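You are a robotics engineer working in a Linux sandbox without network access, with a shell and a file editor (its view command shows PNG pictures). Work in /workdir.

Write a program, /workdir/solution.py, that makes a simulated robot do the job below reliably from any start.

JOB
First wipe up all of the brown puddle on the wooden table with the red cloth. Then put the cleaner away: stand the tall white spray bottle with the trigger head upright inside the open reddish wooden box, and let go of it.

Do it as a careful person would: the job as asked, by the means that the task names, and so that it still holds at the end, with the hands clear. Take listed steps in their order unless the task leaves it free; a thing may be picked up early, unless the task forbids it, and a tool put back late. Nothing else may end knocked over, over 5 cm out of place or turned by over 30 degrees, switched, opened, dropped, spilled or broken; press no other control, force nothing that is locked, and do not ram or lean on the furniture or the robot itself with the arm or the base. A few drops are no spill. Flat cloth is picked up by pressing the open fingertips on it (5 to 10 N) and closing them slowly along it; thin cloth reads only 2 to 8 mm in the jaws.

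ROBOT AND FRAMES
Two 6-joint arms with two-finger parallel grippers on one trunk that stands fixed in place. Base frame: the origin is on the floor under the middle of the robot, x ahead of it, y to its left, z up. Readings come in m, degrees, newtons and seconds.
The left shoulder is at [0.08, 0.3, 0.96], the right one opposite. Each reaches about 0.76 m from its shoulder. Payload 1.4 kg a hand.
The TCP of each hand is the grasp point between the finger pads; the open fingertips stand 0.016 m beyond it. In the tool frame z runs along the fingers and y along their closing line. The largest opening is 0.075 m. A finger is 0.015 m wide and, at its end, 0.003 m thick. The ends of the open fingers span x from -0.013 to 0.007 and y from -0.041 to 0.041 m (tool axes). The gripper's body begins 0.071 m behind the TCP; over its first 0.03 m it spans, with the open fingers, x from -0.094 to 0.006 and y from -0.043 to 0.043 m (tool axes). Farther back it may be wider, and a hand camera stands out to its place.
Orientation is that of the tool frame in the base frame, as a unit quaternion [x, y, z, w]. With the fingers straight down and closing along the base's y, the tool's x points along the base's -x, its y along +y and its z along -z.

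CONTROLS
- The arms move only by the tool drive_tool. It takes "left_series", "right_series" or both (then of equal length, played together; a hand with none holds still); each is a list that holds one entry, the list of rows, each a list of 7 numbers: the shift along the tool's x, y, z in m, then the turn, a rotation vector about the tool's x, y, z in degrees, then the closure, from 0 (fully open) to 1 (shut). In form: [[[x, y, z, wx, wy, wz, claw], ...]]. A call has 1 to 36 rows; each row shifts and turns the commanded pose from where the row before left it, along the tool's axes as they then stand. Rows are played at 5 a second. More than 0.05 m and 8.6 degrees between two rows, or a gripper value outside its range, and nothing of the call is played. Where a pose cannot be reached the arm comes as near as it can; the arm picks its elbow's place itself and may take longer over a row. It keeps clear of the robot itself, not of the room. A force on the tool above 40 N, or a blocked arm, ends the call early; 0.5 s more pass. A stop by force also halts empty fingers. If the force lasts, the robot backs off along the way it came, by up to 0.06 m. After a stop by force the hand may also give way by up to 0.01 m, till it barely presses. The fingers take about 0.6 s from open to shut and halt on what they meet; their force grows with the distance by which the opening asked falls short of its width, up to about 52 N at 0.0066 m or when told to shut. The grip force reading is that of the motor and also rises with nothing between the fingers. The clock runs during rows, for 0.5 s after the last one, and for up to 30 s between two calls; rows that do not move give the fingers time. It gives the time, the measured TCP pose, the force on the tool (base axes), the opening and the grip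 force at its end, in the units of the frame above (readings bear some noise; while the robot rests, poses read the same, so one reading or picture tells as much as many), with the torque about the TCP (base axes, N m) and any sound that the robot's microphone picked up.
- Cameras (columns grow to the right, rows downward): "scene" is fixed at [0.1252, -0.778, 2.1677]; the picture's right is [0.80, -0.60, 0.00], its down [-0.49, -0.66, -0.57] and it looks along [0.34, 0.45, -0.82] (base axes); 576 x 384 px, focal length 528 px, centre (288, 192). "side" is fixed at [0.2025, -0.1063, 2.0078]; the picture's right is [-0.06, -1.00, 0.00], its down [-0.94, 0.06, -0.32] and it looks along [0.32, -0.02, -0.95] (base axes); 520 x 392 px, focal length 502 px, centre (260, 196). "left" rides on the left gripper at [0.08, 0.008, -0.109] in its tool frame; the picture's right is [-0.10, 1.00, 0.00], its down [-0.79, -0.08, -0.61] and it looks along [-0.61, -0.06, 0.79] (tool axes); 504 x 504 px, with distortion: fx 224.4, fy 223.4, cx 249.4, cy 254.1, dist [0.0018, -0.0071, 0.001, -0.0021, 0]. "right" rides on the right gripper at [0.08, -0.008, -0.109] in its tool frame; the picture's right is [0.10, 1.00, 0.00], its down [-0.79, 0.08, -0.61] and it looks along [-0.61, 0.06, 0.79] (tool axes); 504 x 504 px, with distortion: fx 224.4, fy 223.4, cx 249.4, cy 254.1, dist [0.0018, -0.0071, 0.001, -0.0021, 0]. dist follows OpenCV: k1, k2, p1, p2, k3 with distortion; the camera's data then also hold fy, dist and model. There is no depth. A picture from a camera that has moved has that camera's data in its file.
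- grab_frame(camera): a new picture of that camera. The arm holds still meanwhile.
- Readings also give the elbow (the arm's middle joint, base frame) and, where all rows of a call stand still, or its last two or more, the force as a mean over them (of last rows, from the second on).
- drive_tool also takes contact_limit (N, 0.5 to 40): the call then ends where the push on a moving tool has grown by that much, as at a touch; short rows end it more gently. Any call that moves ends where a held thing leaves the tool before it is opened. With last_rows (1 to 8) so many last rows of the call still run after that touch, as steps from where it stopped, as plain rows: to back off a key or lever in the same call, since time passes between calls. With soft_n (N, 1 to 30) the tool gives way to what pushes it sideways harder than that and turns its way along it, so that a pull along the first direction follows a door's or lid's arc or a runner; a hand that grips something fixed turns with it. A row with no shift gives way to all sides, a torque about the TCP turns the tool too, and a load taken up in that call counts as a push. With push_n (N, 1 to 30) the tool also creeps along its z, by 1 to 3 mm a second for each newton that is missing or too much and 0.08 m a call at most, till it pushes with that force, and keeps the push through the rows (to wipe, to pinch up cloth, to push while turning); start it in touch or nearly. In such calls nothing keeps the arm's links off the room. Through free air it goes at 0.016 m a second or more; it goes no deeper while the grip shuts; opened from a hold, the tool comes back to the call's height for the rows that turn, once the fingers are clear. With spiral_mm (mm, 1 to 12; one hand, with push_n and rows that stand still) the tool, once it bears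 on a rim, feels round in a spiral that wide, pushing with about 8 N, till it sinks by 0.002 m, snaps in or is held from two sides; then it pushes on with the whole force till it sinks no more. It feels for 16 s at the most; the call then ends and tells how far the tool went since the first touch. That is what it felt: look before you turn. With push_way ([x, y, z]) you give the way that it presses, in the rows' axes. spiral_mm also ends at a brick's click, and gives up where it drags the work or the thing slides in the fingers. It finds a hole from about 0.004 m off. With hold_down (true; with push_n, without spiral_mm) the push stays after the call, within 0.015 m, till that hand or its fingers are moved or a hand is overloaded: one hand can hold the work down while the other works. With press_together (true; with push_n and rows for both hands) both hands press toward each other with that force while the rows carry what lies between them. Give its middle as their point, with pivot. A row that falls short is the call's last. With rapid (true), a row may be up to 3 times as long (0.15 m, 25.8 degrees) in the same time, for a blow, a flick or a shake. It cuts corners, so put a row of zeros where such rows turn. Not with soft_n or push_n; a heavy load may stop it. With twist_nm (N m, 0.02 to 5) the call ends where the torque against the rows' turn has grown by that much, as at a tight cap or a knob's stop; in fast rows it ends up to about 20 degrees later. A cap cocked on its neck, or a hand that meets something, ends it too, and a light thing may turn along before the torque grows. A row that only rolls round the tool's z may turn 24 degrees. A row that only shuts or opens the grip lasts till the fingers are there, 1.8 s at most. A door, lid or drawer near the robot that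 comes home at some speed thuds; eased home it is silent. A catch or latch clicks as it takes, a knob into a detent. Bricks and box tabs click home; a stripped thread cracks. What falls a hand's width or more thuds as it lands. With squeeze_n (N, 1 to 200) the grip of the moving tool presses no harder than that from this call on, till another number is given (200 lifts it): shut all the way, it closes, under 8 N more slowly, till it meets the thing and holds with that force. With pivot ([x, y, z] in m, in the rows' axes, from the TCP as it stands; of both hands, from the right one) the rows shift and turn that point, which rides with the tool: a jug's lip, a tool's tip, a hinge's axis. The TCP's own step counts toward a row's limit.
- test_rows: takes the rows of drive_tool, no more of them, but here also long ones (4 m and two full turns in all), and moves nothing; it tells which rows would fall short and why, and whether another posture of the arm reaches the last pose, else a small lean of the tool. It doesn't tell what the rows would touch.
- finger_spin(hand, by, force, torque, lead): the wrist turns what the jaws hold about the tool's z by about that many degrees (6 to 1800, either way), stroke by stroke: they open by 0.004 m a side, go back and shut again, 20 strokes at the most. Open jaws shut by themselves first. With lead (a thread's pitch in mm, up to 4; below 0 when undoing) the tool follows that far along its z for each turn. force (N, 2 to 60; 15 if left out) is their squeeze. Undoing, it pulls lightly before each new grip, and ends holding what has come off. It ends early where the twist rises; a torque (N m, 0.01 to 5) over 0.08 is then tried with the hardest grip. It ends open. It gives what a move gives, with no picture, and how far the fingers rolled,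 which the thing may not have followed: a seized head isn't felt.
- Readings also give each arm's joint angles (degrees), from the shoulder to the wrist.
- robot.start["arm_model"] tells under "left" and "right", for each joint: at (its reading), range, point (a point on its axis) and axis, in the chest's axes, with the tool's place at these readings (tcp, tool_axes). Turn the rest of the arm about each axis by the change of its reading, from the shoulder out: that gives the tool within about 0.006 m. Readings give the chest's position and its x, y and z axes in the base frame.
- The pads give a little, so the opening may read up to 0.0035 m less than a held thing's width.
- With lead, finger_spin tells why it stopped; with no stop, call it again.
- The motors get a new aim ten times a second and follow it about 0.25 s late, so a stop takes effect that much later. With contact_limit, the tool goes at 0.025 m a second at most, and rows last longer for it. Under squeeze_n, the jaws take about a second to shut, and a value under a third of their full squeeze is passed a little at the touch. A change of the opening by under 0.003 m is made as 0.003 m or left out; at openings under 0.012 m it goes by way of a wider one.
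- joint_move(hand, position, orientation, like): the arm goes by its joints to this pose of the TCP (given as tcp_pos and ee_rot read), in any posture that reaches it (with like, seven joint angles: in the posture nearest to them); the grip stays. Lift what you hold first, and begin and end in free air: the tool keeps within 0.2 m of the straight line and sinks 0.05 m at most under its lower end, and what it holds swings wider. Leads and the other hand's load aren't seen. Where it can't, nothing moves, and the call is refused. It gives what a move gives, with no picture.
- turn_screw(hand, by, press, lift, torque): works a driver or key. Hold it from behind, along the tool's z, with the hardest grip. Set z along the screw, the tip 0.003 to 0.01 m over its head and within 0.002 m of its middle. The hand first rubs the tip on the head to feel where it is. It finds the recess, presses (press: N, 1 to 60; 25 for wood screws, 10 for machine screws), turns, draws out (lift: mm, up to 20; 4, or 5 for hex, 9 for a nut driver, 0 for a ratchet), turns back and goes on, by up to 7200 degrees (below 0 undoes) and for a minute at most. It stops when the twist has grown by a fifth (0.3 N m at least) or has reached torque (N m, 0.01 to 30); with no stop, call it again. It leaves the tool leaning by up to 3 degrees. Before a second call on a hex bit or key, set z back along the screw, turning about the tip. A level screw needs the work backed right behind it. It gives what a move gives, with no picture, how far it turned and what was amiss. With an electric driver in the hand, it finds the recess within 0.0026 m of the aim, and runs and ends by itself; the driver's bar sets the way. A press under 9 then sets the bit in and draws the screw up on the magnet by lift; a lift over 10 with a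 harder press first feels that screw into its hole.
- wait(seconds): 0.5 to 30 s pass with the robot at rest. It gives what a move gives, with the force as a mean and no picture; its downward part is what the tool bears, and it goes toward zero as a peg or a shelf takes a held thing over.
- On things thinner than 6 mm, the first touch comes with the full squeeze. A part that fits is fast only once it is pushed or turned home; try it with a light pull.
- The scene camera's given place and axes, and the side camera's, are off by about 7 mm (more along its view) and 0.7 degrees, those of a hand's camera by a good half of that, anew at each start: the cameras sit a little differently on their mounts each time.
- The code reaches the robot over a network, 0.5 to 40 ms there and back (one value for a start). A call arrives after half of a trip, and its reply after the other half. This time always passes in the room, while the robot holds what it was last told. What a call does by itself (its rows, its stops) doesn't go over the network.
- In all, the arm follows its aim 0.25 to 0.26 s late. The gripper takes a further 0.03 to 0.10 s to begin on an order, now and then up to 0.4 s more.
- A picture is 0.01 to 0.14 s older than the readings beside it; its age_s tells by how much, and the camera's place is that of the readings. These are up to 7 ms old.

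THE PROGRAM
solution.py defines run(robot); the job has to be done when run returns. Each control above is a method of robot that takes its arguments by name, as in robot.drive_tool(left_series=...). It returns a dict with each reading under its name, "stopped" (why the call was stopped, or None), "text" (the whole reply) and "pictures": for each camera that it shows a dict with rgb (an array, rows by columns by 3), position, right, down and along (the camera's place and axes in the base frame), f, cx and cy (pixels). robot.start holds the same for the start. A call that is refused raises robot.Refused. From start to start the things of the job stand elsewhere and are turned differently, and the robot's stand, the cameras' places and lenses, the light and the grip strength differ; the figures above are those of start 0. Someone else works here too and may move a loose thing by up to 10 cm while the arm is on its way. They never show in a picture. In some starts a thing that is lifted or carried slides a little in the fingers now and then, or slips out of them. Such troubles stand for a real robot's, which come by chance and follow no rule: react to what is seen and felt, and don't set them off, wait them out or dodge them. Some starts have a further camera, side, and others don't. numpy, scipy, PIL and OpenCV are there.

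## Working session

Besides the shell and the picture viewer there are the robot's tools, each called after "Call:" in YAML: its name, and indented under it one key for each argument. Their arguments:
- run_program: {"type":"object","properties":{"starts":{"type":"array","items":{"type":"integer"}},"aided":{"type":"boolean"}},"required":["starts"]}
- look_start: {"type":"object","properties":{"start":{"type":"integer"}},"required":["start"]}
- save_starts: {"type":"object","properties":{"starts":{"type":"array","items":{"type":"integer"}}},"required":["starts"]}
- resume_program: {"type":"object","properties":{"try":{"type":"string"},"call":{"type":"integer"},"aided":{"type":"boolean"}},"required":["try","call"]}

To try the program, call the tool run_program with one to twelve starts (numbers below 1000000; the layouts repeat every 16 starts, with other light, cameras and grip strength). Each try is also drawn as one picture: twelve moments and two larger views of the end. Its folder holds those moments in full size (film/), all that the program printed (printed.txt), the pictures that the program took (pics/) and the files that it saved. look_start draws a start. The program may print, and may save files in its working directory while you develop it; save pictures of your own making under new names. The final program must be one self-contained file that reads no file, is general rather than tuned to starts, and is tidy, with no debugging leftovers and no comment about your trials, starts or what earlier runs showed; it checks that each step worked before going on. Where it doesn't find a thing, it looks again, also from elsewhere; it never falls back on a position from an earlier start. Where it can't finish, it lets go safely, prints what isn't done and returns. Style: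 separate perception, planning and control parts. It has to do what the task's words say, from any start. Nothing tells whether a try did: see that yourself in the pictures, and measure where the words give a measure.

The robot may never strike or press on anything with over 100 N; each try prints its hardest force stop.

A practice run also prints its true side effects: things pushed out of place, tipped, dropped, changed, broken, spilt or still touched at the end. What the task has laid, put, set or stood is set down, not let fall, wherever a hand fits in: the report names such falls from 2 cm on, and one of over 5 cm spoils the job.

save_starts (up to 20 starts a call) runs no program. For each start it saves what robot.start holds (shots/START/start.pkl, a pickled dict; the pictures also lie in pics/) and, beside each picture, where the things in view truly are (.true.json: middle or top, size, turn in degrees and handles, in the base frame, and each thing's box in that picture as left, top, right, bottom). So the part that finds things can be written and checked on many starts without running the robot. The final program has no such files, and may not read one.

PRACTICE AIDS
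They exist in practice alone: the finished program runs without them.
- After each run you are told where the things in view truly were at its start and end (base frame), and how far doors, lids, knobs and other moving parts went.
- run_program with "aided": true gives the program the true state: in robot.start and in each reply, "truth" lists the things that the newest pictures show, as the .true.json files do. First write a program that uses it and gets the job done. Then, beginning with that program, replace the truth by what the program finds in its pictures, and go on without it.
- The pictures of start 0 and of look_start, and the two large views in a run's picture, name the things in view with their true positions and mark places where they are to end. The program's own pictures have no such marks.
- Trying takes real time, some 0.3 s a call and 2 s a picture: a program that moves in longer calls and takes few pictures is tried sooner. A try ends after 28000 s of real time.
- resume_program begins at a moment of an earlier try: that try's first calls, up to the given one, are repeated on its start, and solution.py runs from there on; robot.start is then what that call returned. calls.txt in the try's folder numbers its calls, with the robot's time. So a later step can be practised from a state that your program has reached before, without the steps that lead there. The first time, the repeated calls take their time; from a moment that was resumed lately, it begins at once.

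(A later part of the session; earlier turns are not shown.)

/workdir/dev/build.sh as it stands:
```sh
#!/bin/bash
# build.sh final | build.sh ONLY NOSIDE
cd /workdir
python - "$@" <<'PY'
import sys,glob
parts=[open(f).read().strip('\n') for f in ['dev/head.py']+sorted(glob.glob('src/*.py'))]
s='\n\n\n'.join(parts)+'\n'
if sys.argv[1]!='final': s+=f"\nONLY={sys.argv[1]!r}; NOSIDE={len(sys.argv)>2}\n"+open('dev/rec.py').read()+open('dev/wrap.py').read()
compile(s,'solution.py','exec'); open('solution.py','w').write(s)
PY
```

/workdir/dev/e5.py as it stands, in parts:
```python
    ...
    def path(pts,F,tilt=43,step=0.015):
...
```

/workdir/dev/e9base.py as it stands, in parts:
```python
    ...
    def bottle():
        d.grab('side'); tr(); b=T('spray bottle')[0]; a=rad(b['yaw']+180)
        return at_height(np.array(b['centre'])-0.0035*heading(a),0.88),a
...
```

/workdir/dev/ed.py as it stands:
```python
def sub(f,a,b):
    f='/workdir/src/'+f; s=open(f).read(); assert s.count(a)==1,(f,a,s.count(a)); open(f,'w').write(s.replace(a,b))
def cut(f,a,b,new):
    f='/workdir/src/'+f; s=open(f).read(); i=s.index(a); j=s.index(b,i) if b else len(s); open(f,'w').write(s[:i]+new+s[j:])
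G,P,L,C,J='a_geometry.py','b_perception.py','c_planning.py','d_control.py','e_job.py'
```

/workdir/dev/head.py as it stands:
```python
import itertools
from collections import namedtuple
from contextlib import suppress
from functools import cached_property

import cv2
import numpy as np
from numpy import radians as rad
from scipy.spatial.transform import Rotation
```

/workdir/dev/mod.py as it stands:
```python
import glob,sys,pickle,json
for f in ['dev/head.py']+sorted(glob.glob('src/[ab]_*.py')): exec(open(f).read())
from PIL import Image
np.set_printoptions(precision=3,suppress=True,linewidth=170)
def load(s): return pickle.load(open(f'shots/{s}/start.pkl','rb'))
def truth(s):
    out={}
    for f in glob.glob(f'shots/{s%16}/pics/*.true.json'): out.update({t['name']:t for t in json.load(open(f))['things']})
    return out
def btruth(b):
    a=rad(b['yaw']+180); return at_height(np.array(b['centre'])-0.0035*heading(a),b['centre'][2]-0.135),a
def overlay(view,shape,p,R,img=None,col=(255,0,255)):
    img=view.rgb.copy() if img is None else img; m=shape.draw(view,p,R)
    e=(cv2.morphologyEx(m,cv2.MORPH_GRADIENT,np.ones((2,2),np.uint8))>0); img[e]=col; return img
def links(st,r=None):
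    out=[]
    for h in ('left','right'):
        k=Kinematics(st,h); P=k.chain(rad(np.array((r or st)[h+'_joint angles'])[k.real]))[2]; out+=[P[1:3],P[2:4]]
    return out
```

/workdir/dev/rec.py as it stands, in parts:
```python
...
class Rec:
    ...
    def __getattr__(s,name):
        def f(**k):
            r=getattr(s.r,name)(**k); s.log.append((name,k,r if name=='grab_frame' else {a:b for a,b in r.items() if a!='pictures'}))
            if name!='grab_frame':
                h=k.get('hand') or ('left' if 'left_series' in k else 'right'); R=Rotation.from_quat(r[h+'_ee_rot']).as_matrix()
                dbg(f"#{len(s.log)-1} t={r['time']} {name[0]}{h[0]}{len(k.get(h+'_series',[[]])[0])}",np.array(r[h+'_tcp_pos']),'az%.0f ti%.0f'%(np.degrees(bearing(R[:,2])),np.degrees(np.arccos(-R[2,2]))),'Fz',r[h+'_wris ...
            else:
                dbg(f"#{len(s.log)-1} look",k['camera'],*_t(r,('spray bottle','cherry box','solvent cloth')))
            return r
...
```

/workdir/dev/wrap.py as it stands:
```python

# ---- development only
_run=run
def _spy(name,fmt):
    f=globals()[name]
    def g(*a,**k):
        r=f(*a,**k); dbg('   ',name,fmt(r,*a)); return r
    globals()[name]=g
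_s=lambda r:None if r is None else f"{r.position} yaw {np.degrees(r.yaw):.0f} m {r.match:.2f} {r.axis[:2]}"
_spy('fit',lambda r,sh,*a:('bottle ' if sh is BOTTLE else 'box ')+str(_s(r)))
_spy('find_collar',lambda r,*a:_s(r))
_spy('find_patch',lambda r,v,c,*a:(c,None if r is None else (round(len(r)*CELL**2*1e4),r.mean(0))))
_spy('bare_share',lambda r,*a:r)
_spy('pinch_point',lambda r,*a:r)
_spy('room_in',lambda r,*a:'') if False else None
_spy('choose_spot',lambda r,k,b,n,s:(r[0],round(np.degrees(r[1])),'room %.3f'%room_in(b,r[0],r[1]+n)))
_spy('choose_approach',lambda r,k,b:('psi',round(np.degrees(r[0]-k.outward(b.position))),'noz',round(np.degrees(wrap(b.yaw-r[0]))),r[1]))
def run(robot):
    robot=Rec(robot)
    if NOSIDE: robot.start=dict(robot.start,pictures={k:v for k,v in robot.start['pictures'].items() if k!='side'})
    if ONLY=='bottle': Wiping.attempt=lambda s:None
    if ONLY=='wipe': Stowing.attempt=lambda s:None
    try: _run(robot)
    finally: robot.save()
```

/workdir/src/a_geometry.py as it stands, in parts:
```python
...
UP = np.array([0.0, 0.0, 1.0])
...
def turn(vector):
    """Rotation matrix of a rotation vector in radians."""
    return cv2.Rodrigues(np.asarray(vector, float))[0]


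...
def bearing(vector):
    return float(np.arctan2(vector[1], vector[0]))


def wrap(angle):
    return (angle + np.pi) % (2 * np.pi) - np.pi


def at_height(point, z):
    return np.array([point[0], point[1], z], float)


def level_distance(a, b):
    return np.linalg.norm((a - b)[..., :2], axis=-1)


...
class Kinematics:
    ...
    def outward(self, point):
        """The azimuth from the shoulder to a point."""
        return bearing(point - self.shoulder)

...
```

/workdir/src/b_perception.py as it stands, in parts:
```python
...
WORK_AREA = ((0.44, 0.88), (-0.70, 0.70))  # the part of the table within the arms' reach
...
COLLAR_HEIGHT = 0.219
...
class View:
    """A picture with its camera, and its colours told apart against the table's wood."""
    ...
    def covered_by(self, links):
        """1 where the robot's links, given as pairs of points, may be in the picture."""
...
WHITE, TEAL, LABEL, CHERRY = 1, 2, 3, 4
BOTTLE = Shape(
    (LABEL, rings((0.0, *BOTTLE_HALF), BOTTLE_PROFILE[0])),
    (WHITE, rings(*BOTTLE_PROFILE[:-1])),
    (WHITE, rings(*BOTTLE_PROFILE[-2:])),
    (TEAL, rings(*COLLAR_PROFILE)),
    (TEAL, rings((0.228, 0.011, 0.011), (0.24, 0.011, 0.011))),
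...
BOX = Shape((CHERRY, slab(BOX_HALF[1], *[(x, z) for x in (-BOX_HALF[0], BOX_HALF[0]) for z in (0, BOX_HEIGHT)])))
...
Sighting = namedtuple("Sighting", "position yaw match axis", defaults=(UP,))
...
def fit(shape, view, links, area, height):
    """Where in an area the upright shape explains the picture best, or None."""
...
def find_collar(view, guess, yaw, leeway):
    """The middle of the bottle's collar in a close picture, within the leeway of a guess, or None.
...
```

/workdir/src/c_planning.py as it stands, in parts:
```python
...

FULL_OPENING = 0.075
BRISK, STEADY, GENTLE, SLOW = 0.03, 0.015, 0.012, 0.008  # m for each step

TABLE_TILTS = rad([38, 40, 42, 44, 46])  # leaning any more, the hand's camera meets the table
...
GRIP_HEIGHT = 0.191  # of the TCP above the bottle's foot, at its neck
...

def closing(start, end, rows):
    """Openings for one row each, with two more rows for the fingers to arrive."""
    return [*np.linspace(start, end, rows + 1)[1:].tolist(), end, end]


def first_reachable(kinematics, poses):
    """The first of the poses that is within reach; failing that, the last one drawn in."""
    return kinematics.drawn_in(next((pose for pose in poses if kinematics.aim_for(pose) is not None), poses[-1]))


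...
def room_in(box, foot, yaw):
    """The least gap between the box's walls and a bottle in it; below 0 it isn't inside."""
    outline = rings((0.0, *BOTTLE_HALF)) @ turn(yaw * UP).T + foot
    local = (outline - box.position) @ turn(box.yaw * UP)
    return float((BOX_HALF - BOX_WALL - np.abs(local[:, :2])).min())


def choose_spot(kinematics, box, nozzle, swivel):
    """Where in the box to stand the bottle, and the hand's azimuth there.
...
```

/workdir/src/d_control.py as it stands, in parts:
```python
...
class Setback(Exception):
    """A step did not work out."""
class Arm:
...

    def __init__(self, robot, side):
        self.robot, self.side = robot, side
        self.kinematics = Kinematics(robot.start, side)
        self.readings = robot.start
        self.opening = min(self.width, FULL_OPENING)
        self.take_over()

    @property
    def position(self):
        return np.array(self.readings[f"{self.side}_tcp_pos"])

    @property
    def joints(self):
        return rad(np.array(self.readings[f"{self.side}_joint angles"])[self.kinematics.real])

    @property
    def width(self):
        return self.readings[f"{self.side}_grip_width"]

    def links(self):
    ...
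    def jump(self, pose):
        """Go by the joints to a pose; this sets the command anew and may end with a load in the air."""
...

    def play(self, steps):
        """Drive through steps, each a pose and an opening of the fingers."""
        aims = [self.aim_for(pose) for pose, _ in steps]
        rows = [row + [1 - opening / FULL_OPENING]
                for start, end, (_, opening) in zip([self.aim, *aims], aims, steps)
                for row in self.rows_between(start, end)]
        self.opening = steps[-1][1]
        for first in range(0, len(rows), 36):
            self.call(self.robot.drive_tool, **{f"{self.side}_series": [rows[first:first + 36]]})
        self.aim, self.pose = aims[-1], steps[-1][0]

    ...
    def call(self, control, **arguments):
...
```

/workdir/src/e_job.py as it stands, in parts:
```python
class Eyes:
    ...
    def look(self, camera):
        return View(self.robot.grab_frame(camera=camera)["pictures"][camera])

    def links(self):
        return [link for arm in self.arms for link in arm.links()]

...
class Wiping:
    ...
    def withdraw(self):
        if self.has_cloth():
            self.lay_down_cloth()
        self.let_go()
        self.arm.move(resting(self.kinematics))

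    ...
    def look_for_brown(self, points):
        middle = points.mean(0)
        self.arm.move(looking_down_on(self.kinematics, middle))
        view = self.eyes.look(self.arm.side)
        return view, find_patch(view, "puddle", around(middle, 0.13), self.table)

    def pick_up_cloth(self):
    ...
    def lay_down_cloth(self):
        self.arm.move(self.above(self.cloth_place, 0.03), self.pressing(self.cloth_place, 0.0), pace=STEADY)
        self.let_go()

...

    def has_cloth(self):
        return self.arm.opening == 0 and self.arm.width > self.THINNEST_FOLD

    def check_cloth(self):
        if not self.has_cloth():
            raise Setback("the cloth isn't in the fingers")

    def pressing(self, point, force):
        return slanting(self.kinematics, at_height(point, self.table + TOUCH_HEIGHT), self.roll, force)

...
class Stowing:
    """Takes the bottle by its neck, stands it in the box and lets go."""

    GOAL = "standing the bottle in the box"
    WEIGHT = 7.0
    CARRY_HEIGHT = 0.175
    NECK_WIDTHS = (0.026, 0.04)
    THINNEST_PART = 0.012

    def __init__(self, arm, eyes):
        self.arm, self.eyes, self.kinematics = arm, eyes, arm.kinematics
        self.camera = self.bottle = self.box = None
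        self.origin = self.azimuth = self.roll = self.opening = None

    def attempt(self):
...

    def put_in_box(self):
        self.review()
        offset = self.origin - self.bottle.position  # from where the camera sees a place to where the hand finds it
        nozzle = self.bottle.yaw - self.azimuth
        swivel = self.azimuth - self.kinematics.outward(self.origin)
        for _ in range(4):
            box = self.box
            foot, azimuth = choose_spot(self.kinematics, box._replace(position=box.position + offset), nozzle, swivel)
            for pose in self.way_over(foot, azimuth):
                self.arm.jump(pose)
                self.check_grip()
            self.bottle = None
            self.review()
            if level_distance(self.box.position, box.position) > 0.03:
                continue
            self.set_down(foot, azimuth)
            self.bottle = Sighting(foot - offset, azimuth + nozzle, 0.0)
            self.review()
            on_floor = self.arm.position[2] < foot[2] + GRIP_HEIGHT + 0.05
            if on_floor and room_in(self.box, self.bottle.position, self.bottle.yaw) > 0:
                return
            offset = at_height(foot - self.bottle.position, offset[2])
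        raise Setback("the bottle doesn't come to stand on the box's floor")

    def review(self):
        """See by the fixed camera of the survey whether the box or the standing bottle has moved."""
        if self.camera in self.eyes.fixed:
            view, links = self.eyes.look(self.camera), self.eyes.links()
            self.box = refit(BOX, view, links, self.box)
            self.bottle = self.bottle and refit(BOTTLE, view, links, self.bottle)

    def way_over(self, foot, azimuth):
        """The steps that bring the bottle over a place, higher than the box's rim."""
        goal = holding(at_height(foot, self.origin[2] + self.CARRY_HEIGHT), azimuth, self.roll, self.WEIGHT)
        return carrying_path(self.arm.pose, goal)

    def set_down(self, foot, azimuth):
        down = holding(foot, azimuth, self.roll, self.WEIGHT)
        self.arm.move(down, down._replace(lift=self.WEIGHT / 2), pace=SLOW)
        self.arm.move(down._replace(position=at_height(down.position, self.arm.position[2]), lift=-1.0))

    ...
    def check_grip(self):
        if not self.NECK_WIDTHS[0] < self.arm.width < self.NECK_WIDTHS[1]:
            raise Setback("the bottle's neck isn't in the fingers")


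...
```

View /workdir/v/z.png

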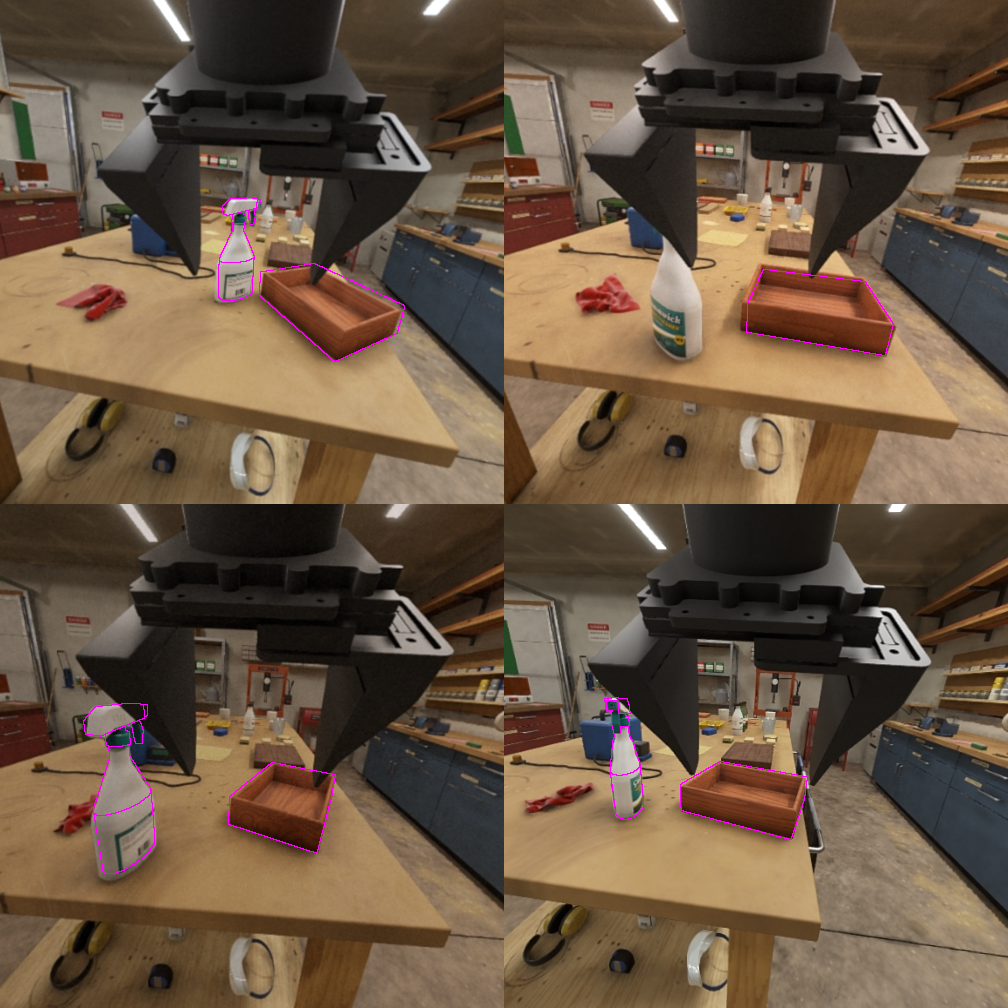

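```bash
cd /workdir && cat > dev/jumps.py <<'E'
import glob,pickle,numpy as np,sys
N=[]
for d in sorted(glob.glob('runs/0[234]*_start*')):
    if int(d[5:8])<26: continue
    try: log=pickle.load(open(d+'/log.pkl','rb'))
    except Exception: continue
    last=None
    for i,(n,k,r) in enumerate(log):
        if 'right_tcp_pos' not in r: continue
        b=[t for t in r.get('truth') or [] if t['name']=='spray bottle']
        if n=='joint_move' and k['hand']=='right' and last and b and last[2]<0.04 and last[2]>0.01:
            dz=r['right_tcp_pos'][2]-last[0]; sl=dz-(b[0]['centre'][2]-last[1])
            if sl>0.012 or dz>0.02: print(d[5:],i,'jump %.3f slide %.3f w %.4f F %.0f h %.3f'%(dz,sl,r['right_grip_width'],r['right_gripper_force'],b[0]['centre'][2]-1.015),r['stopped'] and 'STOP')
            else: N.append(dz)
        if b: last=(r['right_tcp_pos'][2],b[0]['centre'][2],r['right_grip_width'])
print(len(N),np.percentile(N,[50,90,99,100]))
E
python dev/jumps.py; grep -E "^#(5[4-9]|6[0-3]|7[89]|8[0-3]) " runs/035_start65/dbg.txt | cut -c1-200 | sed 's/|solv.*tNone//';  grep -E "^#(5[4-9]|6[0-3]) " runs/035_start56/dbg.txt | cut -c1-200 | sed 's/|solv.*tNone//'; grep -E "^#(16[3-8]) " runs/035_start65/dbg.txt | cut -c1-200 | sed 's/|solv.*tNone//'
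```

```text
026_start1 23 jump 0.073 slide 0.078 w 0.0327 F 0 h 0.001 None
026_start1 25 jump 0.026 slide 0.027 w 0.0000 F 44 h 0.000 STOP
027_start18 10 jump 0.022 slide -0.001 w 0.0317 F 55 h 0.151 None
032_start35 61 jump 0.023 slide 0.000 w 0.0298 F 55 h 0.119 None
032_start36 54 jump 0.019 slide 0.031 w 0.0333 F 0 h 0.001 None
032_start37 70 jump 0.000 slide 0.013 w 0.0308 F 52 h 0.140 None
032_start39 54 jump 0.061 slide 0.074 w 0.0238 F 55 h 0.000 None
032_start39 176 jump 0.013 slide 0.013 w 0.0328 F 54 h 0.001 None
033_start45 62 jump 0.024 slide 0.001 w 0.0316 F 58 h 0.127 None
033_start47 54 jump 0.027 slide 0.025 w 0.0334 F 52 h 0.006 None
033_start49 64 jump 0.022 slide -0.001 w 0.0312 F 57 h 0.131 None
033_start53 72 jump 0.009 slide 0.017 w 0.0309 F 52 h 0.152 None
033_start54 63 jump 0.022 slide -0.000 w 0.0298 F 51 h 0.123 None
035_start56 57 jump 0.013 slide 0.034 w 0.0000 F 37 h 0.001 STOP
035_start65 57 jump 0.074 slide 0.089 w 0.0333 F 0 h 0.001 None
035_start65 58 jump 0.017 slide 0.018 w 0.0000 F 41 h 0.000 STOP
035_start65 80 jump 0.044 slide 0.044 w 0.0312 F 57 h 0.001 None
035_start65 93 jump 0.022 slide 0.000 w 0.0312 F 57 h 0.113 None
1540 [0.0012 0.0134 0.0175 0.0199]
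#54 t=123.6 jr0 [0.667 0.03  1.084] az24 ti90 Fz -7.6 w 0.032 57 |spra [0.666, 0.03, 1.016] y25.0 t2 
#55 t=124.4 jr0 [0.666 0.032 1.087] az24 ti89 Fz -11.0 w 0.032 57 |spra [0.665, 0.029, 1.019] y25.0 t3 
#56 t=125.1 jr0 [0.667 0.031 1.099] az24 ti89 Fz -10.3 w 0.032 57 |spra [0.666, 0.03, 1.031] y25.0 t2 
#57 t=125.9 jr0 [0.667 0.031 1.174] az24 ti99 Fz -2.5 w 0.0333 0 |spra [0.661, 0.028, 1.016] y24.0 t1 
#58 t=126.5 jr0 [0.665 0.029 1.191] az24 ti101 Fz -0.3 w 0.0 41 |spra [0.658, 0.027, 1.015] y24.0 t0 stopped (right hand): the held thing left the tool; the commanded pose is now the measured one
#59 t=130.4 dr10 [0.664 0.03  1.191] az24 ti101 Fz -1.3 w 0.0749 0 |spra [0.659, 0.027, 1.015] y24.0 t0 
#60 t=134.2 dr16 [ 0.559 -0.018  1.181] az24 ti100 Fz 1.9 w 0.0749 0 |spra [0.659, 0.027, 1.015] y24.0 t0 
#61 t=137.6 dr14 [ 0.314 -0.297  1.019] az0 ti21 Fz -0.4 w 0.0749 0 |spra [0.659, 0.027, 1.015] y24.0 t0 
#62 t=139.1 dr5 [ 0.341 -0.296  1.145] az0 ti36 Fz 1.8 w 0.0749 0 |spra [0.659, 0.027, 1.015] y24.0 t0 
#63 look right  |spra [0.659, 0.027, 1.015] y24.0 t0 |cher [0.752, -0.25, 0.915] y168.0 t0
#78 t=156.9 jr0 [0.659 0.027 1.077] az28 ti91 Fz -6.9 w 0.0302 56 |spra [0.659, 0.027, 1.015] y24.0 t0 
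#79 t=157.7 jr0 [0.659 0.028 1.078] az28 ti90 Fz -9.8 w 0.0302 56 |spra [0.658, 0.027, 1.016] y24.0 t1 
#80 t=159.2 jr0 [0.66  0.03  1.122] az29 ti95 Fz -6.3 w 0.0312 57 |spra [0.652, 0.024, 1.016] y23.0 t1 
#81 t=160.0 jr0 [0.659 0.029 1.123] az29 ti94 Fz -8.5 w 0.0312 57 |spra [0.65, 0.023, 1.016] y23.0 t2 
#82 t=160.7 jr0 [0.659 0.029 1.124] az28 ti92 Fz -10.2 w 0.0312 57 |spra [0.645, 0.021, 1.018] y23.0 t5 
#83 t=161.5 jr0 [0.658 0.028 1.129] az29 ti90 Fz -12.4 w 0.0312 57 |spra [0.642, 0.019, 1.023] y23.0 t6 
#54 t=131.1 jr0 [ 0.754 -0.224  1.078] az6 ti90 Fz -10.0 w 0.0304 52 |spra [0.755, -0.223, 1.017] y144.0 t5 
#55 t=131.9 jr0 [ 0.754 -0.225  1.084] az6 ti89 Fz -10.0 w 0.0304 52 |spra [0.755, -0.223, 1.023] y144.0 t6 
#56 t=132.7 jr0 [ 0.755 -0.224  1.098] az6 ti89 Fz -11.1 w 0.0304 52 |spra [0.756, -0.223, 1.037] y144.0 t5 
#57 t=134.0 jr0 [ 0.754 -0.224  1.11 ] az6 ti89 Fz -1.0 w 0.0 37 |spra [0.738, -0.191, 1.016] y157.0 t3 stopped (right hand): the held thing left the tool; the commanded pose is now the measured one
#58 t=136.8 dr10 [ 0.756 -0.227  1.119] az5 ti91 Fz -1.4 w 0.0749 0 |spra [0.74, -0.178, 1.017] y157.0 t9 
#59 t=140.6 dr16 [ 0.639 -0.239  1.121] az5 ti90 Fz 1.0 w 0.0749 0 |spra [0.731, -0.197, 1.015] y157.0 t0 
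#60 t=143.5 dr12 [ 0.317 -0.298  1.015] az1 ti23 Fz -1.1 w 0.0749 0 |spra [0.731, -0.197, 1.015] y157.0 t0 
#61 t=145.1 dr5 [ 0.339 -0.3    1.143] az1 ti38 Fz -5.4 w 0.0749 0 |spra [0.731, -0.197, 1.015] y157.0 t0 
#62 look right  |spra [0.731, -0.197, 1.015] y157.0 t0 |cher [0.747, -0.459, 0.915] y127.0 t0
#63 t=147.1 dr4 [ 0.339 -0.3    1.144] az1 ti39 Fz -4.2 w 0.0749 0 |spra [0.731, -0.197, 1.015] y157.0 t0 
#163 t=240.1 jr0 [0.63  0.014 1.234] az29 ti89 Fz -14.6 w 0.0239 57 |spra [0.615, 0.006, 1.116] y30.0 t6 
#164 t=246.0 dr25 [0.659 0.03  1.132] az29 ti100 Fz 0.7 w 0.0239 57 |spra [0.654, 0.028, 1.016] y30.0 t1 
#165 t=247.3 dr4 [0.658 0.03  1.132] az29 ti91 Fz -3.2 w 0.0239 57 |spra [0.641, 0.02, 1.019] y30.0 t6 
#166 t=250.2 dr10 [0.657 0.029 1.126] az29 ti89 Fz 0.5 w 0.0749 0 |spra [0.645, 0.014, 1.019] y30.0 t7 
#167 t=254.0 dr16 [ 0.555 -0.026  1.121] az29 ti89 Fz 1.2 w 0.0749 0 |spra [0.628, 0.014, 1.015] y30.0 t0 
#168 t=257.2 dr13 [ 0.312 -0.301  1.022] az0 ti20 Fz -2.7 w 0.0749 0 |spra [0.628, 0.014, 1.015] y30.0 t0 
```

```bash
cd /workdir && cat > dev/lean.py <<'E'
import sys; sys.path.insert(0,'dev')
from mod import *
A=[]
for d in sorted(sum((glob.glob(f'runs/{a}_start*') for a in sys.argv[1:]),[])):
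    log=pickle.load(open(d+'/log.pkl','rb')); ref=None; out=[]; done=set()
    for i,(n,k,r) in enumerate(log):
        if 'right_tcp_pos' not in r or n=='start': continue
        T={t['name']:t for t in r.get('truth') or []}
        if 'spray bottle' not in T or not 0.01<r['right_grip_width']<0.04: continue
        b=T['spray bottle']; R=Rotation.from_quat(r['right_ee_rot']).as_matrix(); az=bearing(R[:,2]); c=np.array(b['centre'])
        rel=(np.array(r['right_tcp_pos'])-c)@turn(az*UP)
        tr=None
        if 'spray bottle trigger' in T:
            tr=(np.array(T['spray bottle trigger']['centre'])-c)@turn(rad(b['yaw'])*UP)
        if ref is None: ref=(rel,tr,wrap(rad(b['yaw']+180)-az)); continue
        h=c[2]-1.015
        for lim in (0.008,0.06):
            if h>lim and lim not in done:
                done.add(lim)
                le=np.full(2,np.nan) if tr is None or ref[1] is None else np.degrees(((tr-ref[1])@turn(rad(b['yaw'])*UP).T@turn(az*UP))[:2]/0.09)
                out+=[b['tilt'],*le,np.degrees(np.arccos(-R[2,2]))-90]
    if len(out)==8: print(d[5:],'noz%4.0f'%np.degrees(ref[2]),np.round(out,1)); A.append(out)
print(np.nanmean(A,0),np.nanstd(A,0))
E
python dev/lean.py 028 032 033 035
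```

```text
028_start17 noz 178 [ 3.   2.8 -0.  -1.3  2.   2.8 -0.  -0.9]
028_start18 noz -95 [ 3.   2.2 -1.2 -2.   3.   2.  -0.4 -2. ]
028_start20 noz -89 [ 3.   1.1  1.7 -1.2  3.   1.7  1.9 -1.6]
028_start26 noz -23 [ 1.   1.2 -0.  -3.1  1.   1.2 -0.  -3.1]
028_start28 noz 177 [ 2.   1.7 -1.1 -0.9  2.   1.7 -1.1 -0.8]
028_start29 noz  -9 [ 4.   3.8 -0.6 -2.3  4.   3.8 -0.6 -2.3]
028_start30 noz 175 [ 3.   2.2  1.8 -2.   3.   2.7  2.5 -2.1]
028_start31 noz -89 [ 3.   2.3  1.3 -1.6  2.   2.1  1.1 -1.9]
032_start32 noz  91 [ 3.   2.6 -2.3 -1.5  3.   2.2 -2.3 -1.6]
032_start33 noz-170 [ 3.   2.8  0.5 -1.4  2.   1.5 -0.1 -0.9]
032_start34 noz -95 [ 3.   3.1 -1.  -2.2  3.   2.8 -1.6 -2.2]
032_start35 noz-178 [ 4.   3.7 -1.6 -2.7  4.   4.6 -1.6 -2.8]
032_start36 noz -95 [ 4.   2.1  2.4 -2.4  7.   6.1 -1.1 -1.6]
032_start37 noz  89 [ 2.   1.3 -1.4 -1.2  3.   1.7 -1.9 -1.5]
032_start38 noz 178 [ 4.   3.2 -0.6 -2.4  4.   2.6 -0.4 -2.1]
032_start39 noz 180 [ 4.   4.5  0.1 -2.4  4.   4.3 -0.4 -0. ]
032_start40 noz -11 [ 1.   1.   1.  -0.3  3.   2.3  1.4 -1.8]
032_start41 noz  22 [ 3.   2.6  0.5 -2.6  3.   2.5  0.9 -2.7]
032_start42 noz -11 [ 3.   2.7  0.8 -2.2  3.   3.4  0.7 -2.4]
032_start43 noz  92 [ 2.   1.5 -1.2 -1.3  2.   1.5 -1.2 -1.1]
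033_start44 noz 178 [ 3.   2.1 -1.5 -1.   3.   2.1 -1.5 -1.1]
033_start45 noz  -9 [ 4.   3.8 -0.4 -2.4  4.   3.2 -0.3 -2. ]
033_start46 noz 178 [ 2.   2.6  2.3 -1.8  2.   2.   2.1 -1.6]
033_start47 noz -95 [ 9.   8.5 -3.1 -1.7  9.   8.6 -3.1 -1.8]
033_start48 noz  91 [ 4.   2.  -2.6 -1.7  3.   2.6 -2.3 -1.6]
033_start49 noz-179 [ 2.   2.8  0.1 -1.1  2.   1.4  0.1 -0.8]
033_start50 noz -92 [ 3.   3.1 -0.8 -1.9  3.   3.3 -1.4 -2. ]
033_start51 noz 180 [ 5.   4.1 -1.3 -2.6  4.   3.6 -1.2 -2.5]
033_start52 noz -92 [ 2.   1.8  1.8 -1.3  3.   1.8  1.8 -1.6]
033_start53 noz  93 [ 3.   2.3 -1.3 -1.7  3.   2.3 -1.3 -1.5]
033_start54 noz-177 [ 4.   3.6 -1.2 -2.5  3.   3.8 -0.6 -2.6]
033_start55 noz-179 [ 4.   3.9  0.9 -2.8  3.   3.9  0.9 -2.6]
035_start56 noz -41 [ 6.   1.6  0.2 -1.   4.   1.1 -1.6 -0.7]
035_start57 noz  67 [ 3.   2.1  0.8 -1.5  3.   2.8  0.9 -1.6]
035_start58 noz -23 [ 2.   0.9  1.1 -2.6  2.   0.9  1.1 -2.9]
035_start65 noz-179 [ 2.   2.  -0.2 -1.   6.   5.9 -0.4  0.6]
[ 3.222  2.666 -0.171 -1.823  3.278  2.856 -0.299 -1.714] [1.416 1.355 1.347 0.652 1.465 1.546 1.344 0.789]
```

```bash
cd /workdir && python - <<'E'
exec(open('dev/ed.py').read())
sub(J,'''    WEIGHT = 7.0
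    CARRY_HEIGHT = 0.175
''','''    WEIGHT, STEADYING_FORCE = 8.5, 3.5
    CARRY_HEIGHT = 0.17
    LARGEST_RISE = 0.035  # in one step; a hand that springs up farther has lost its load
''')
sub(J,'lift=self.WEIGHT / 2','lift=self.STEADYING_FORCE')
cut(J,'    def put_in_box','    def review','''    def put_in_box(self):
        offset = np.zeros(3)  # from where the survey's camera sees a place to where the hand finds it
        if self.camera in self.eyes.fixed:
            self.review()
            offset = self.origin - self.bottle.position
        nozzle = self.bottle.yaw - self.azimuth
        swivel = self.azimuth - self.kinematics.outward(self.origin)
        for _ in range(4):
            box = self.box
            foot, azimuth = choose_spot(self.kinematics, box._replace(position=box.position + offset), nozzle, swivel)
            self.carry_over(foot, azimuth)
            self.review()
            if level_distance(self.box.position, box.position) > 0.03:
                continue
            self.set_down(foot, azimuth)
            self.bottle = Sighting(foot - offset, azimuth + nozzle, 0.0)
            self.review()
            if room_in(self.box, self.bottle.position, self.bottle.yaw) < 0:
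                offset = at_height(foot - self.bottle.position, offset[2])
            elif self.arm.position[2] < foot[2] + GRIP_HEIGHT + 0.05:
                return
            else:
                break
        raise Setback("the bottle doesn't come to stand on the box's floor")

    def carry_over(self, foot, azimuth):
        self.bottle = None
        for pose in self.way_over(foot, azimuth):
            height = self.arm.position[2]
            self.arm.jump(pose)
            self.check_grip()
            if self.arm.position[2] - height > self.LARGEST_RISE:
                raise Setback("the bottle has slid in the fingers")

''')
E
cat > dev/tlabel.py <<'E'
exec(open('dev/mod.py').read())
from multiprocessing import Pool
cv2.setNumThreads(1)
_ev=evidence
def variant(name):
    global evidence
    def ev(view,links):
        m=_ev(view,links); c=view.colours
        white = c["white"] * (1 - view.covered_by(links))
        if name=='n': m[LABEL]=1.2*np.maximum(white,c["teal"])-0.2-0.8*c["wood"]
        if name=='m': m[LABEL]=1.2*np.maximum(white,c["teal"])-0.2-0.8*c["wood"]+0.2*c['box']
        return m
    evidence=ev
def one(d):
    log=pickle.load(open(d+'/log.pkl','rb')); st=log[0][2]; out=[]; last=st
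    for i,(n,k,r) in enumerate(log):
        if 'right_grip_width' in r: last=r
        if n=='grab_frame' and last['right_grip_width']>0.045 and k['camera']!='left' and (k['camera']!='right' or last['right_tcp_pos'][0]<0.38 and last['right_tcp_pos'][2]>1.13):
            T={t['name']:t for t in r['truth']}
            if 'spray bottle' not in T or T['spray bottle']['tilt']>3 or 'cherry box' not in T: continue
            cam=k['camera']; v=View(r['pictures'][cam]); row=[]; p,a=btruth(T['spray bottle']); variant('o')
            x=fit(BOX,v,links(st,last),WORK_AREA,0.88)
            if x is None: continue
            for name in 'onm':
                variant(name)
                f=fit(BOTTLE,v,links(st,last),WORK_AREA,0.88)
                row+=[np.nan]*3 if f is None else [level_distance(f.position-x.position,p-T['cherry box']['centre']),abs(np.degrees(wrap(f.yaw-a))),f.match]
            out.append((d,i,cam,p[2]>0.885,row))
    return out
if __name__=='__main__':
    D=sorted(glob.glob('runs/03[235]*_start*'))
    R=sum(Pool(2).map(one,D),[]); pickle.dump(R,open('/tmp/R.pkl','wb'))
    for cam in ('scene','side','right'):
        for inb in (False,True):
            A=np.array([r[4] for r in R if r[2]==cam and r[3]==inb]); print(cam,inb,len(A),np.isnan(A).sum(0)[::3]); print(np.nanpercentile(A,[0,50,100],axis=0))
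E
time python dev/tlabel.py
```

```text
scene False 38 [0 0 0]
[[ 0.     0.     0.293  0.     0.     0.293  0.     0.     0.293]
 [ 0.004  1.5    0.831  0.004  1.5    0.831  0.004  1.5    0.831]
 [ 0.013 10.     1.187  0.013 14.5    1.187  0.013 14.5    1.187]]
scene True 12 [0 0 0]
[[0.006 0.5   0.632 0.006 1.    0.638 0.006 1.    0.639]
 [0.012 2.5   0.867 0.012 2.    0.878 0.012 2.    0.875]
 [0.03  5.    1.034 0.027 5.    1.039 0.027 5.    1.045]]
side False 36 [0 0 0]
[[0.001 0.5   0.731 0.001 0.5   0.731 0.001 0.5   0.731]
 [0.002 1.5   0.834 0.002 1.5   0.834 0.002 1.5   0.834]
 [0.008 5.    1.012 0.008 5.    1.012 0.008 5.    1.012]]
side True 12 [0 0 0]
[[0.003 0.    0.829 0.001 0.    0.832 0.001 0.    0.832]
 [0.006 1.    0.899 0.006 1.    0.901 0.006 1.    0.897]
 [0.012 3.    0.966 0.011 5.    0.967 0.011 5.    0.967]]
right False 8 [1 1 1]
[[ 0.001  0.     0.613  0.001  0.     0.613  0.001  0.     0.613]
 [ 0.044  1.     0.796  0.044  1.     0.796  0.044  1.     0.796]
 [ 0.055 23.5    0.98   0.055 23.5    0.98   0.055 23.5    0.98 ]]
right True 31 [17 17 17]
[[ 0.074  2.     0.624  0.06   1.     0.674  0.06   1.     0.683]
 [ 0.115 23.75   0.875  0.115 23.75   0.875  0.115 23.75   0.875]
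 [ 0.13  33.5    0.921  0.13  33.5    0.893  0.13  33.5    0.91 ]]
real	2m24.050s
user	3m44.029s
sys	0m0.438s
```

```bash
cd /workdir && python - <<'E'
s=open('dev/head.py').read()
doc='''"""Wipe up the puddle with the red cloth, then stand the spray bottle in the wooden box.

The left hand pinches the cloth, scrubs the puddle, lays the cloth back and looks at the wiped place.
The right hand takes the bottle by its neck, guided by its own camera, and sets it down in the box.
Lengths are in metres and angles in radians, in the robot's base frame unless said otherwise.
"""

'''
if not s.startswith('"""'): open('dev/head.py','w').write(doc+s)
E
dev/build.sh final; awk 'length>118{print FILENAME": "FNR": "length}' solution.py; python -m pyflakes solution.py; python -m pycodestyle --max-line-length=120 solution.py; sed -n '/^class Stowing/,$p' solution.py
```

```text
solution.py: 556: 119
solution.py: 783: 119
solution.py: 914: 120
solution.py: 917: 122
class Stowing:
    """Takes the bottle by its neck, stands it in the box and lets go."""

    GOAL = "standing the bottle in the box"
    WEIGHT, STEADYING_FORCE = 8.5, 3.5
    CARRY_HEIGHT = 0.17
    LARGEST_RISE = 0.035  # in one step; a hand that springs up farther has lost its load
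    NECK_WIDTHS = (0.026, 0.04)
    THINNEST_PART = 0.012

    def __init__(self, arm, eyes):
        self.arm, self.eyes, self.kinematics = arm, eyes, arm.kinematics
        self.camera = self.bottle = self.box = None
        self.origin = self.azimuth = self.roll = self.opening = None

    def attempt(self):
        self.survey()
        if not self.is_stowed():
            self.grasp()
            self.put_in_box()
            self.release()
            self.arm.move(resting(self.kinematics))
            self.survey()
        if not self.is_stowed():
            raise Setback("the bottle doesn't stand in the box")

    def withdraw(self):
        if self.arm.opening == 0 and self.arm.width > self.THINNEST_PART:
            if level_distance(self.arm.position, self.origin) > 0.04:
                for pose in self.way_over(self.origin, self.azimuth):
                    self.arm.jump(pose)
            self.set_down(self.origin, self.azimuth)
        if self.arm.pose.tilt > rad(60):
            self.release()
        self.arm.move(resting(self.kinematics))

    def survey(self):
        (self.bottle, self.box), self.camera = self.eyes.search("bottle or the box", self.find_both, self.arm)

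    def find_both(self, view):
        found = [fit(shape, view, self.eyes.links(), WORK_AREA, TABLE_HEIGHT) for shape in (BOTTLE, BOX)]
        return found if all(found) else None

    def is_stowed(self):
        return room_in(self.box, self.bottle.position, self.bottle.yaw) > -0.012

    def grasp(self):
        self.azimuth, self.opening = choose_approach(self.kinematics, self.bottle)
        self.origin, self.roll = self.bottle.position, 0.0
        self.arm.grip(self.opening, rows=2)
        for standoff, rise, leeway, pace in ((0.18, 0.025, 0.07, BRISK), (0.1, 0, 0.03, STEADY), (0.05, 0, 0.02, SLOW)):
            foot = self.origin - standoff * heading(self.azimuth) + rise * UP
            self.arm.move(holding(foot, self.azimuth, self.roll), pace=pace)
            collar = find_collar(self.eyes.look(self.arm.side), self.origin + COLLAR_HEIGHT * UP, self.bottle.yaw, leeway)
            if collar is None:
                raise Setback("the bottle is no longer where it was seen")
            self.origin = collar.position - COLLAR_HEIGHT * UP
            self.roll = float(np.arcsin(collar.axis @ np.cross(heading(self.azimuth), UP)))
        self.arm.move(holding(self.origin, self.azimuth, self.roll), pace=SLOW)
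        self.arm.grip(0.0)
        self.check_grip()

    def put_in_box(self):
        offset = np.zeros(3)  # from where the survey's camera sees a place to where the hand finds it
        if self.camera in self.eyes.fixed:
            self.review()
            offset = self.origin - self.bottle.position
        nozzle = self.bottle.yaw - self.azimuth
        swivel = self.azimuth - self.kinematics.outward(self.origin)
        for _ in range(4):
            box = self.box
            foot, azimuth = choose_spot(self.kinematics, box._replace(position=box.position + offset), nozzle, swivel)
            self.carry_over(foot, azimuth)
            self.review()
            if level_distance(self.box.position, box.position) > 0.03:
                continue
            self.set_down(foot, azimuth)
            self.bottle = Sighting(foot - offset, azimuth + nozzle, 0.0)
            self.review()
            if room_in(self.box, self.bottle.position, self.bottle.yaw) < 0:
                offset = at_height(foot - self.bottle.position, offset[2])
            elif self.arm.position[2] < foot[2] + GRIP_HEIGHT + 0.05:
                return
            else:
                break
        raise Setback("the bottle doesn't come to stand on the box's floor")

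    def carry_over(self, foot, azimuth):
        self.bottle = None
        for pose in self.way_over(foot, azimuth):
            height = self.arm.position[2]
            self.arm.jump(pose)
            self.check_grip()
            if self.arm.position[2] - height > self.LARGEST_RISE:
                raise Setback("the bottle has slid in the fingers")

    def review(self):
        """See by the fixed camera of the survey whether the box or the standing bottle has moved."""
        if self.camera in self.eyes.fixed:
            view, links = self.eyes.look(self.camera), self.eyes.links()
            self.box = refit(BOX, view, links, self.box)
            self.bottle = self.bottle and refit(BOTTLE, view, links, self.bottle)

    def way_over(self, foot, azimuth):
        """The steps that bring the bottle over a place, higher than the box's rim."""
        goal = holding(at_height(foot, self.origin[2] + self.CARRY_HEIGHT), azimuth, self.roll, self.WEIGHT)
        return carrying_path(self.arm.pose, goal)

    def set_down(self, foot, azimuth):
        down = holding(foot, azimuth, self.roll, self.WEIGHT)
        self.arm.move(down, down._replace(lift=self.STEADYING_FORCE), pace=SLOW)
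        self.arm.move(down._replace(position=at_height(down.position, self.arm.position[2]), lift=-1.0))

    def release(self):
        self.arm.grip(self.opening, rows=8)
        pose = self.arm.pose._replace(position=at_height(self.arm.pose.position, self.arm.position[2]), lift=0.0)
        self.arm.move(shifted(pose, -0.12 * heading(pose.azimuth)), pace=SLOW)

    def check_grip(self):
        if not self.NECK_WIDTHS[0] < self.arm.width < self.NECK_WIDTHS[1]:
            raise Setback("the bottle's neck isn't in the fingers")


def carry_out(step, attempts=8):
    """Try a step till it has worked, each time from and back to a free hand; tell whether it did."""
    for _ in range(attempts):
        try:
            step.withdraw()
            step.attempt()
            step.withdraw()
            return True
        except Setback as setback:
            print(f"Setback in {step.GOAL}: {setback}.")
    with suppress(Setback):
        step.withdraw()
    return False


def run(robot):
    left, right = Arm(robot, "left"), Arm(robot, "right")
    eyes = Eyes(robot, (left, right))
    for arm in (left, right):
        with suppress(Setback):
            arm.jump(resting(arm.kinematics))
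    steps = [Wiping(left, eyes), Stowing(right, eyes)]
    while steps and carry_out(steps[0]):
        steps.pop(0)
    print("Not done: " + " and ".join(step.GOAL for step in steps) + "." if steps else "The job is done.")
python3.13: No module named pyflakes
python3.13: No module named pycodestyle
```

```bash
cd /workdir && grep -E "^#(2[1-7]) " runs/026_start1/dbg.txt | cut -c1-200 | sed 's/|solv.*tNone//';  grep -E "^#(5[2-7]) " runs/032_start36/dbg.txt | cut -c1-200 | sed 's/|solv.*tNone//'; grep -lE " (jr|dr|dl)[0-9]+ .* w 0\.0[0-3][0-9]* [0-9] " runs/0[23]*/dbg.txt
```

```text
#21 t=111.0 joint right n=0 [0.6743, 0.0273, 1.0933] az 23.4 tilt 88.8 F [-7.7, -4.1, -10.9] w 0.032 57.1
#22 look side spray bott [0.666, 0.025, 1.021] yaw 25.0 tilt 3 cherry box [0.752, -0.25, 0.915] yaw 168.0 tilt 0
#23 t=111.8 joint right n=0 [0.6745, 0.0271, 1.1661] az 23.2 tilt 98.4 F [0.5, 0.9, -2.4] w 0.0327 0.1
#24 look side spray bott [0.664, 0.028, 1.016] yaw 24.0 tilt 2 cherry box [0.752, -0.25, 0.915] yaw 168.0 tilt 0
#25 t=112.4 joint right n=0 [0.67, 0.0248, 1.1918] az 23.3 tilt 101.9 F [0.2, -0.1, 0.8] w 0.0 43.6 stopped (right hand): the held thing left the tool; the commanded pose is now the measured one
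#26 look scene spray bott [0.659, 0.025, 1.015] yaw 24.0 tilt 0 cherry box [0.752, -0.25, 0.915] yaw 168.0 tilt 0
#27 look right spray bott [0.66, 0.025, 1.015] yaw 24.0 tilt 0 cherry box [0.752, -0.25, 0.915] yaw 168.0 tilt 0
#52 t=139.4 jr0 [ 0.638 -0.166  1.082] az-12 ti88 Fz -9.9 w 0.0307 55 |spra [0.644, -0.166, 1.019] y74.0 t3 
#53 t=140.1 jr0 [ 0.639 -0.165  1.091] az-12 ti88 Fz -11.3 w 0.0307 56 |spra [0.646, -0.166, 1.028] y74.0 t4 
#54 t=140.9 jr0 [ 0.64  -0.166  1.111] az-12 ti88 Fz -10.2 w 0.0333 0 |spra [0.649, -0.164, 1.016] y68.0 t4 
#55 t=141.6 jr0 [ 0.639 -0.166  1.113] az-12 ti88 Fz -12.7 w 0.0326 59 |spra [0.645, -0.167, 1.017] y64.0 t6 
#56 t=142.4 jr0 [ 0.641 -0.166  1.127] az-12 ti88 Fz -10.8 w 0.0329 58 |spra [0.647, -0.163, 1.026] y59.0 t8 
#57 t=143.2 jr0 [ 0.641 -0.166  1.137] az-12 ti88 Fz -11.7 w 0.0326 58 |spra [0.647, -0.163, 1.036] y59.0 t8 
runs/032_start34/dbg.txt
runs/032_start36/dbg.txt
runs/033_start46/dbg.txt
runs/033_start55/dbg.txt
runs/035_start65/dbg.txt
```

```bash
cd /workdir && for d in 032_start34 033_start46 033_start55; do echo == $d; grep -B1 -A2 -E " (jr|dr|dl)[0-9]+ .* w 0\.0[0-3][0-9]* [0-9] " runs/$d/dbg.txt | cut -c1-170; done
```

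```text
== 032_start34
#11 t=16.2 dl7 [0.617 0.037 0.907] az-25 ti38 Fz 6.4 w 0.0749 0 |solv [0.685, 0.008, 0.881] yNone tNone 
#12 t=27.9 dl22 [0.618 0.042 0.908] az-24 ti38 Fz 2.5 w 0.0061 6 |solv [0.681, 0.016, 0.886] yNone tNone 
#13 t=29.6 dl3 [0.618 0.04  0.928] az-24 ti41 Fz 0.6 w 0.0023 56 |solv [0.681, 0.018, 0.891] yNone tNone 
#14 t=30.8 dl3 [0.671 0.1   0.937] az-18 ti47 Fz -3.7 w 0.0023 56 |solv [0.709, 0.058, 0.893] yNone tNone 
== 033_start46
#12 t=16.9 dl7 [0.631 0.072 0.9  ] az-21 ti37 Fz 3.4 w 0.075 0 |solv [0.685, 0.058, 0.881] yNone tNone 
#13 t=27.1 dl22 [0.635 0.075 0.898] az-20 ti38 Fz 3.4 w 0.0063 6 |solv [0.685, 0.057, 0.884] yNone tNone 
#14 t=28.2 dl3 [0.634 0.073 0.915] az-21 ti40 Fz -2.7 w 0.0061 7 |solv [0.684, 0.055, 0.888] yNone tNone 
#15 t=29.6 dl4 [0.69  0.163 0.93 ] az-12 ti47 Fz 0.0 w 0.0061 6 |solv [0.717, 0.123, 0.896] yNone tNone 
#16 t=37.6 dl36 [0.664 0.214 0.897] az-10 ti39 Fz 2.2 w 0.0061 6 |solv [0.721, 0.21, 0.888] yNone tNone 
#17 t=45.3 dl36 [0.622 0.327 0.897] az1 ti39 Fz 3.6 w 0.0061 6 |solv [0.669, 0.281, 0.888] yNone tNone 
#18 t=48.8 dl15 [0.593 0.19  0.916] az-11 ti37 Fz -1.2 w 0.0061 6 |solv [0.646, 0.223, 0.892] yNone tNone 
#19 t=50.3 dl4 [0.692 0.166 0.928] az-12 ti46 Fz -2.0 w 0.0061 6 |solv [0.693, 0.216, 0.895] yNone tNone 
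#20 t=58.3 dl36 [0.665 0.211 0.898] az-10 ti39 Fz 2.2 w 0.0061 6 |solv [0.699, 0.245, 0.887] yNone tNone 
#21 t=66.0 dl36 [0.62  0.328 0.898] az1 ti39 Fz 4.0 w 0.0061 6 |solv [0.663, 0.3, 0.887] yNone tNone 
#22 t=69.5 dl15 [0.592 0.19  0.913] az-11 ti37 Fz -2.3 w 0.0063 6 |solv [0.639, 0.231, 0.889] yNone tNone 
#23 t=70.8 dl4 [0.692 0.165 0.929] az-12 ti46 Fz -2.2 w 0.0063 6 |solv [0.692, 0.215, 0.894] yNone tNone 
#24 t=78.8 dl36 [0.664 0.211 0.897] az-11 ti39 Fz 2.7 w 0.0061 6 |solv [0.685, 0.246, 0.887] yNone tNone 
#25 t=86.5 dl36 [0.622 0.325 0.898] az1 ti39 Fz 3.4 w 0.0061 6 |solv [0.667, 0.314, 0.886] yNone tNone 
#26 t=90.1 dl15 [0.592 0.189 0.914] az-11 ti37 Fz -2.8 w 0.0063 6 |solv [0.632, 0.235, 0.889] yNone tNone 
#27 t=93.2 dl13 [0.623 0.044 0.905] az-24 ti39 Fz 0.0 w 0.0063 6 |solv [0.649, 0.095, 0.887] yNone tNone 
#28 t=96.2 dl8 [0.624 0.042 0.901] az-25 ti39 Fz 1.1 w 0.075 0 |solv [0.654, 0.102, 0.887] yNone tNone 
#29 t=97.7 dl5 [0.554 0.075 1.01 ] az-25 ti34 Fz -1.7 w 0.075 0 |solv [0.654, 0.102, 0.887] yNone tNone 
== 033_start55
#13 t=29.9 dl22 [0.637 0.085 0.912] az-20 ti39 Fz 3.5 w 0.0055 10 |solv [0.681, 0.066, 0.884] yNone tNone 
#14 t=31.0 dl3 [0.638 0.084 0.928] az-20 ti40 Fz -2.5 w 0.0055 8 |solv [0.681, 0.066, 0.888] yNone tNone 
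#15 t=32.2 dl3 [0.681 0.145 0.938] az-14 ti46 Fz -3.0 w 0.0053 8 |solv [0.706, 0.112, 0.893] yNone tNone 
#16 t=40.2 dl36 [0.654 0.186 0.91 ] az-12 ti38 Fz -1.4 w 0.0021 54 |solv [0.71, 0.192, 0.889] yNone tNone 
#17 t=48.0 dl36 [0.622 0.316 0.909] az-0 ti37 Fz 3.6 w 0.0021 54 |solv [0.666, 0.266, 0.889] yNone tNone 
```

```bash
cd /workdir && python - <<'E'
exec(open('dev/ed.py').read())
cut(L,'def closing','def first_reachable','''def closing(start, end, rows):
    """Openings for one row each, with two more rows for the fingers to arrive."""
    return [width for width in np.linspace(start, end, rows + 1)[1:].tolist() if width > NARROWEST_STOP] + [end] * 2


''')
sub(L,'FULL_OPENING = 0.075\n','FULL_OPENING = 0.075\nNARROWEST_STOP = 0.012  # under this opening the fingers can only be told to shut\n')
sub(C,'''    def links(self):''','''    @property
    def squeeze(self):
        return self.readings[f"{self.side}_gripper_force"]

    def links(self):''')
sub(C,'''    def play(self, steps):''','''    def holds(self, least_width):
        """Whether the shut fingers, once they have come to rest, have something between them."""
        if self.opening > 0:
            return False
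        self.call(self.robot.wait, seconds=1.5)
        return self.width > least_width

    def play(self, steps):''')
sub(J,'''        if self.arm.opening == 0 and self.arm.width > self.THINNEST_PART:''','''        if self.arm.holds(self.THINNEST_PART):''')
sub(J,'''        if self.has_cloth():
            self.lay_down_cloth()''','''        if self.arm.holds(self.THINNEST_FOLD):
            self.lay_down_cloth()''')
cut(J,'    def has_cloth','    def pressing','''    def check_cloth(self):
        if self.arm.width < self.THINNEST_FOLD:
            raise Setback("the cloth isn't in the fingers")

''')
sub(J,'''        if not self.NECK_WIDTHS[0] < self.arm.width < self.NECK_WIDTHS[1]:
            raise Setback("the bottle's neck isn't in the fingers")''','''        if not self.NECK_WIDTHS[0] < self.arm.width < self.NECK_WIDTHS[1] or self.arm.squeeze < self.LEAST_SQUEEZE:
            raise Setback("the bottle's neck isn't firmly in the fingers")''')
cut(J,'    WEIGHT, STEADYING','    def __init__','''    # The fingers' distance from the neck, their rise above it, how far off it may be, and the pace.
    STAGES = ((0.18, 0.025, 0.07, BRISK), (0.1, 0.0, 0.03, STEADY), (0.05, 0.0, 0.02, SLOW))
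    WEIGHT, STEADYING_FORCE, LEAST_SQUEEZE = 8.5, 3.5, 15.0
    CARRY_HEIGHT = 0.17
    LARGEST_RISE = 0.035  # in one step; a hand that springs up farther has lost its load
    NECK_WIDTHS = (0.026, 0.04)
    THINNEST_PART = 0.012

''')
sub(J,'in ((0.18, 0.025, 0.07, BRISK), (0.1, 0, 0.03, STEADY), (0.05, 0, 0.02, SLOW)):','in self.STAGES:')
sub(J,'''            collar = find_collar(self.eyes.look(self.arm.side), self.origin + COLLAR_HEIGHT * UP, self.bottle.yaw, leeway)
''','''            view = self.eyes.look(self.arm.side)
            collar = find_collar(view, self.origin + COLLAR_HEIGHT * UP, self.bottle.yaw, leeway)
''')
E
sed -i "s/h=k.get('hand') or/h=k.get('hand') or ('right' if name=='wait' else None) or/" dev/rec.py
dev/build.sh all noside
```

```text
(no output)
```

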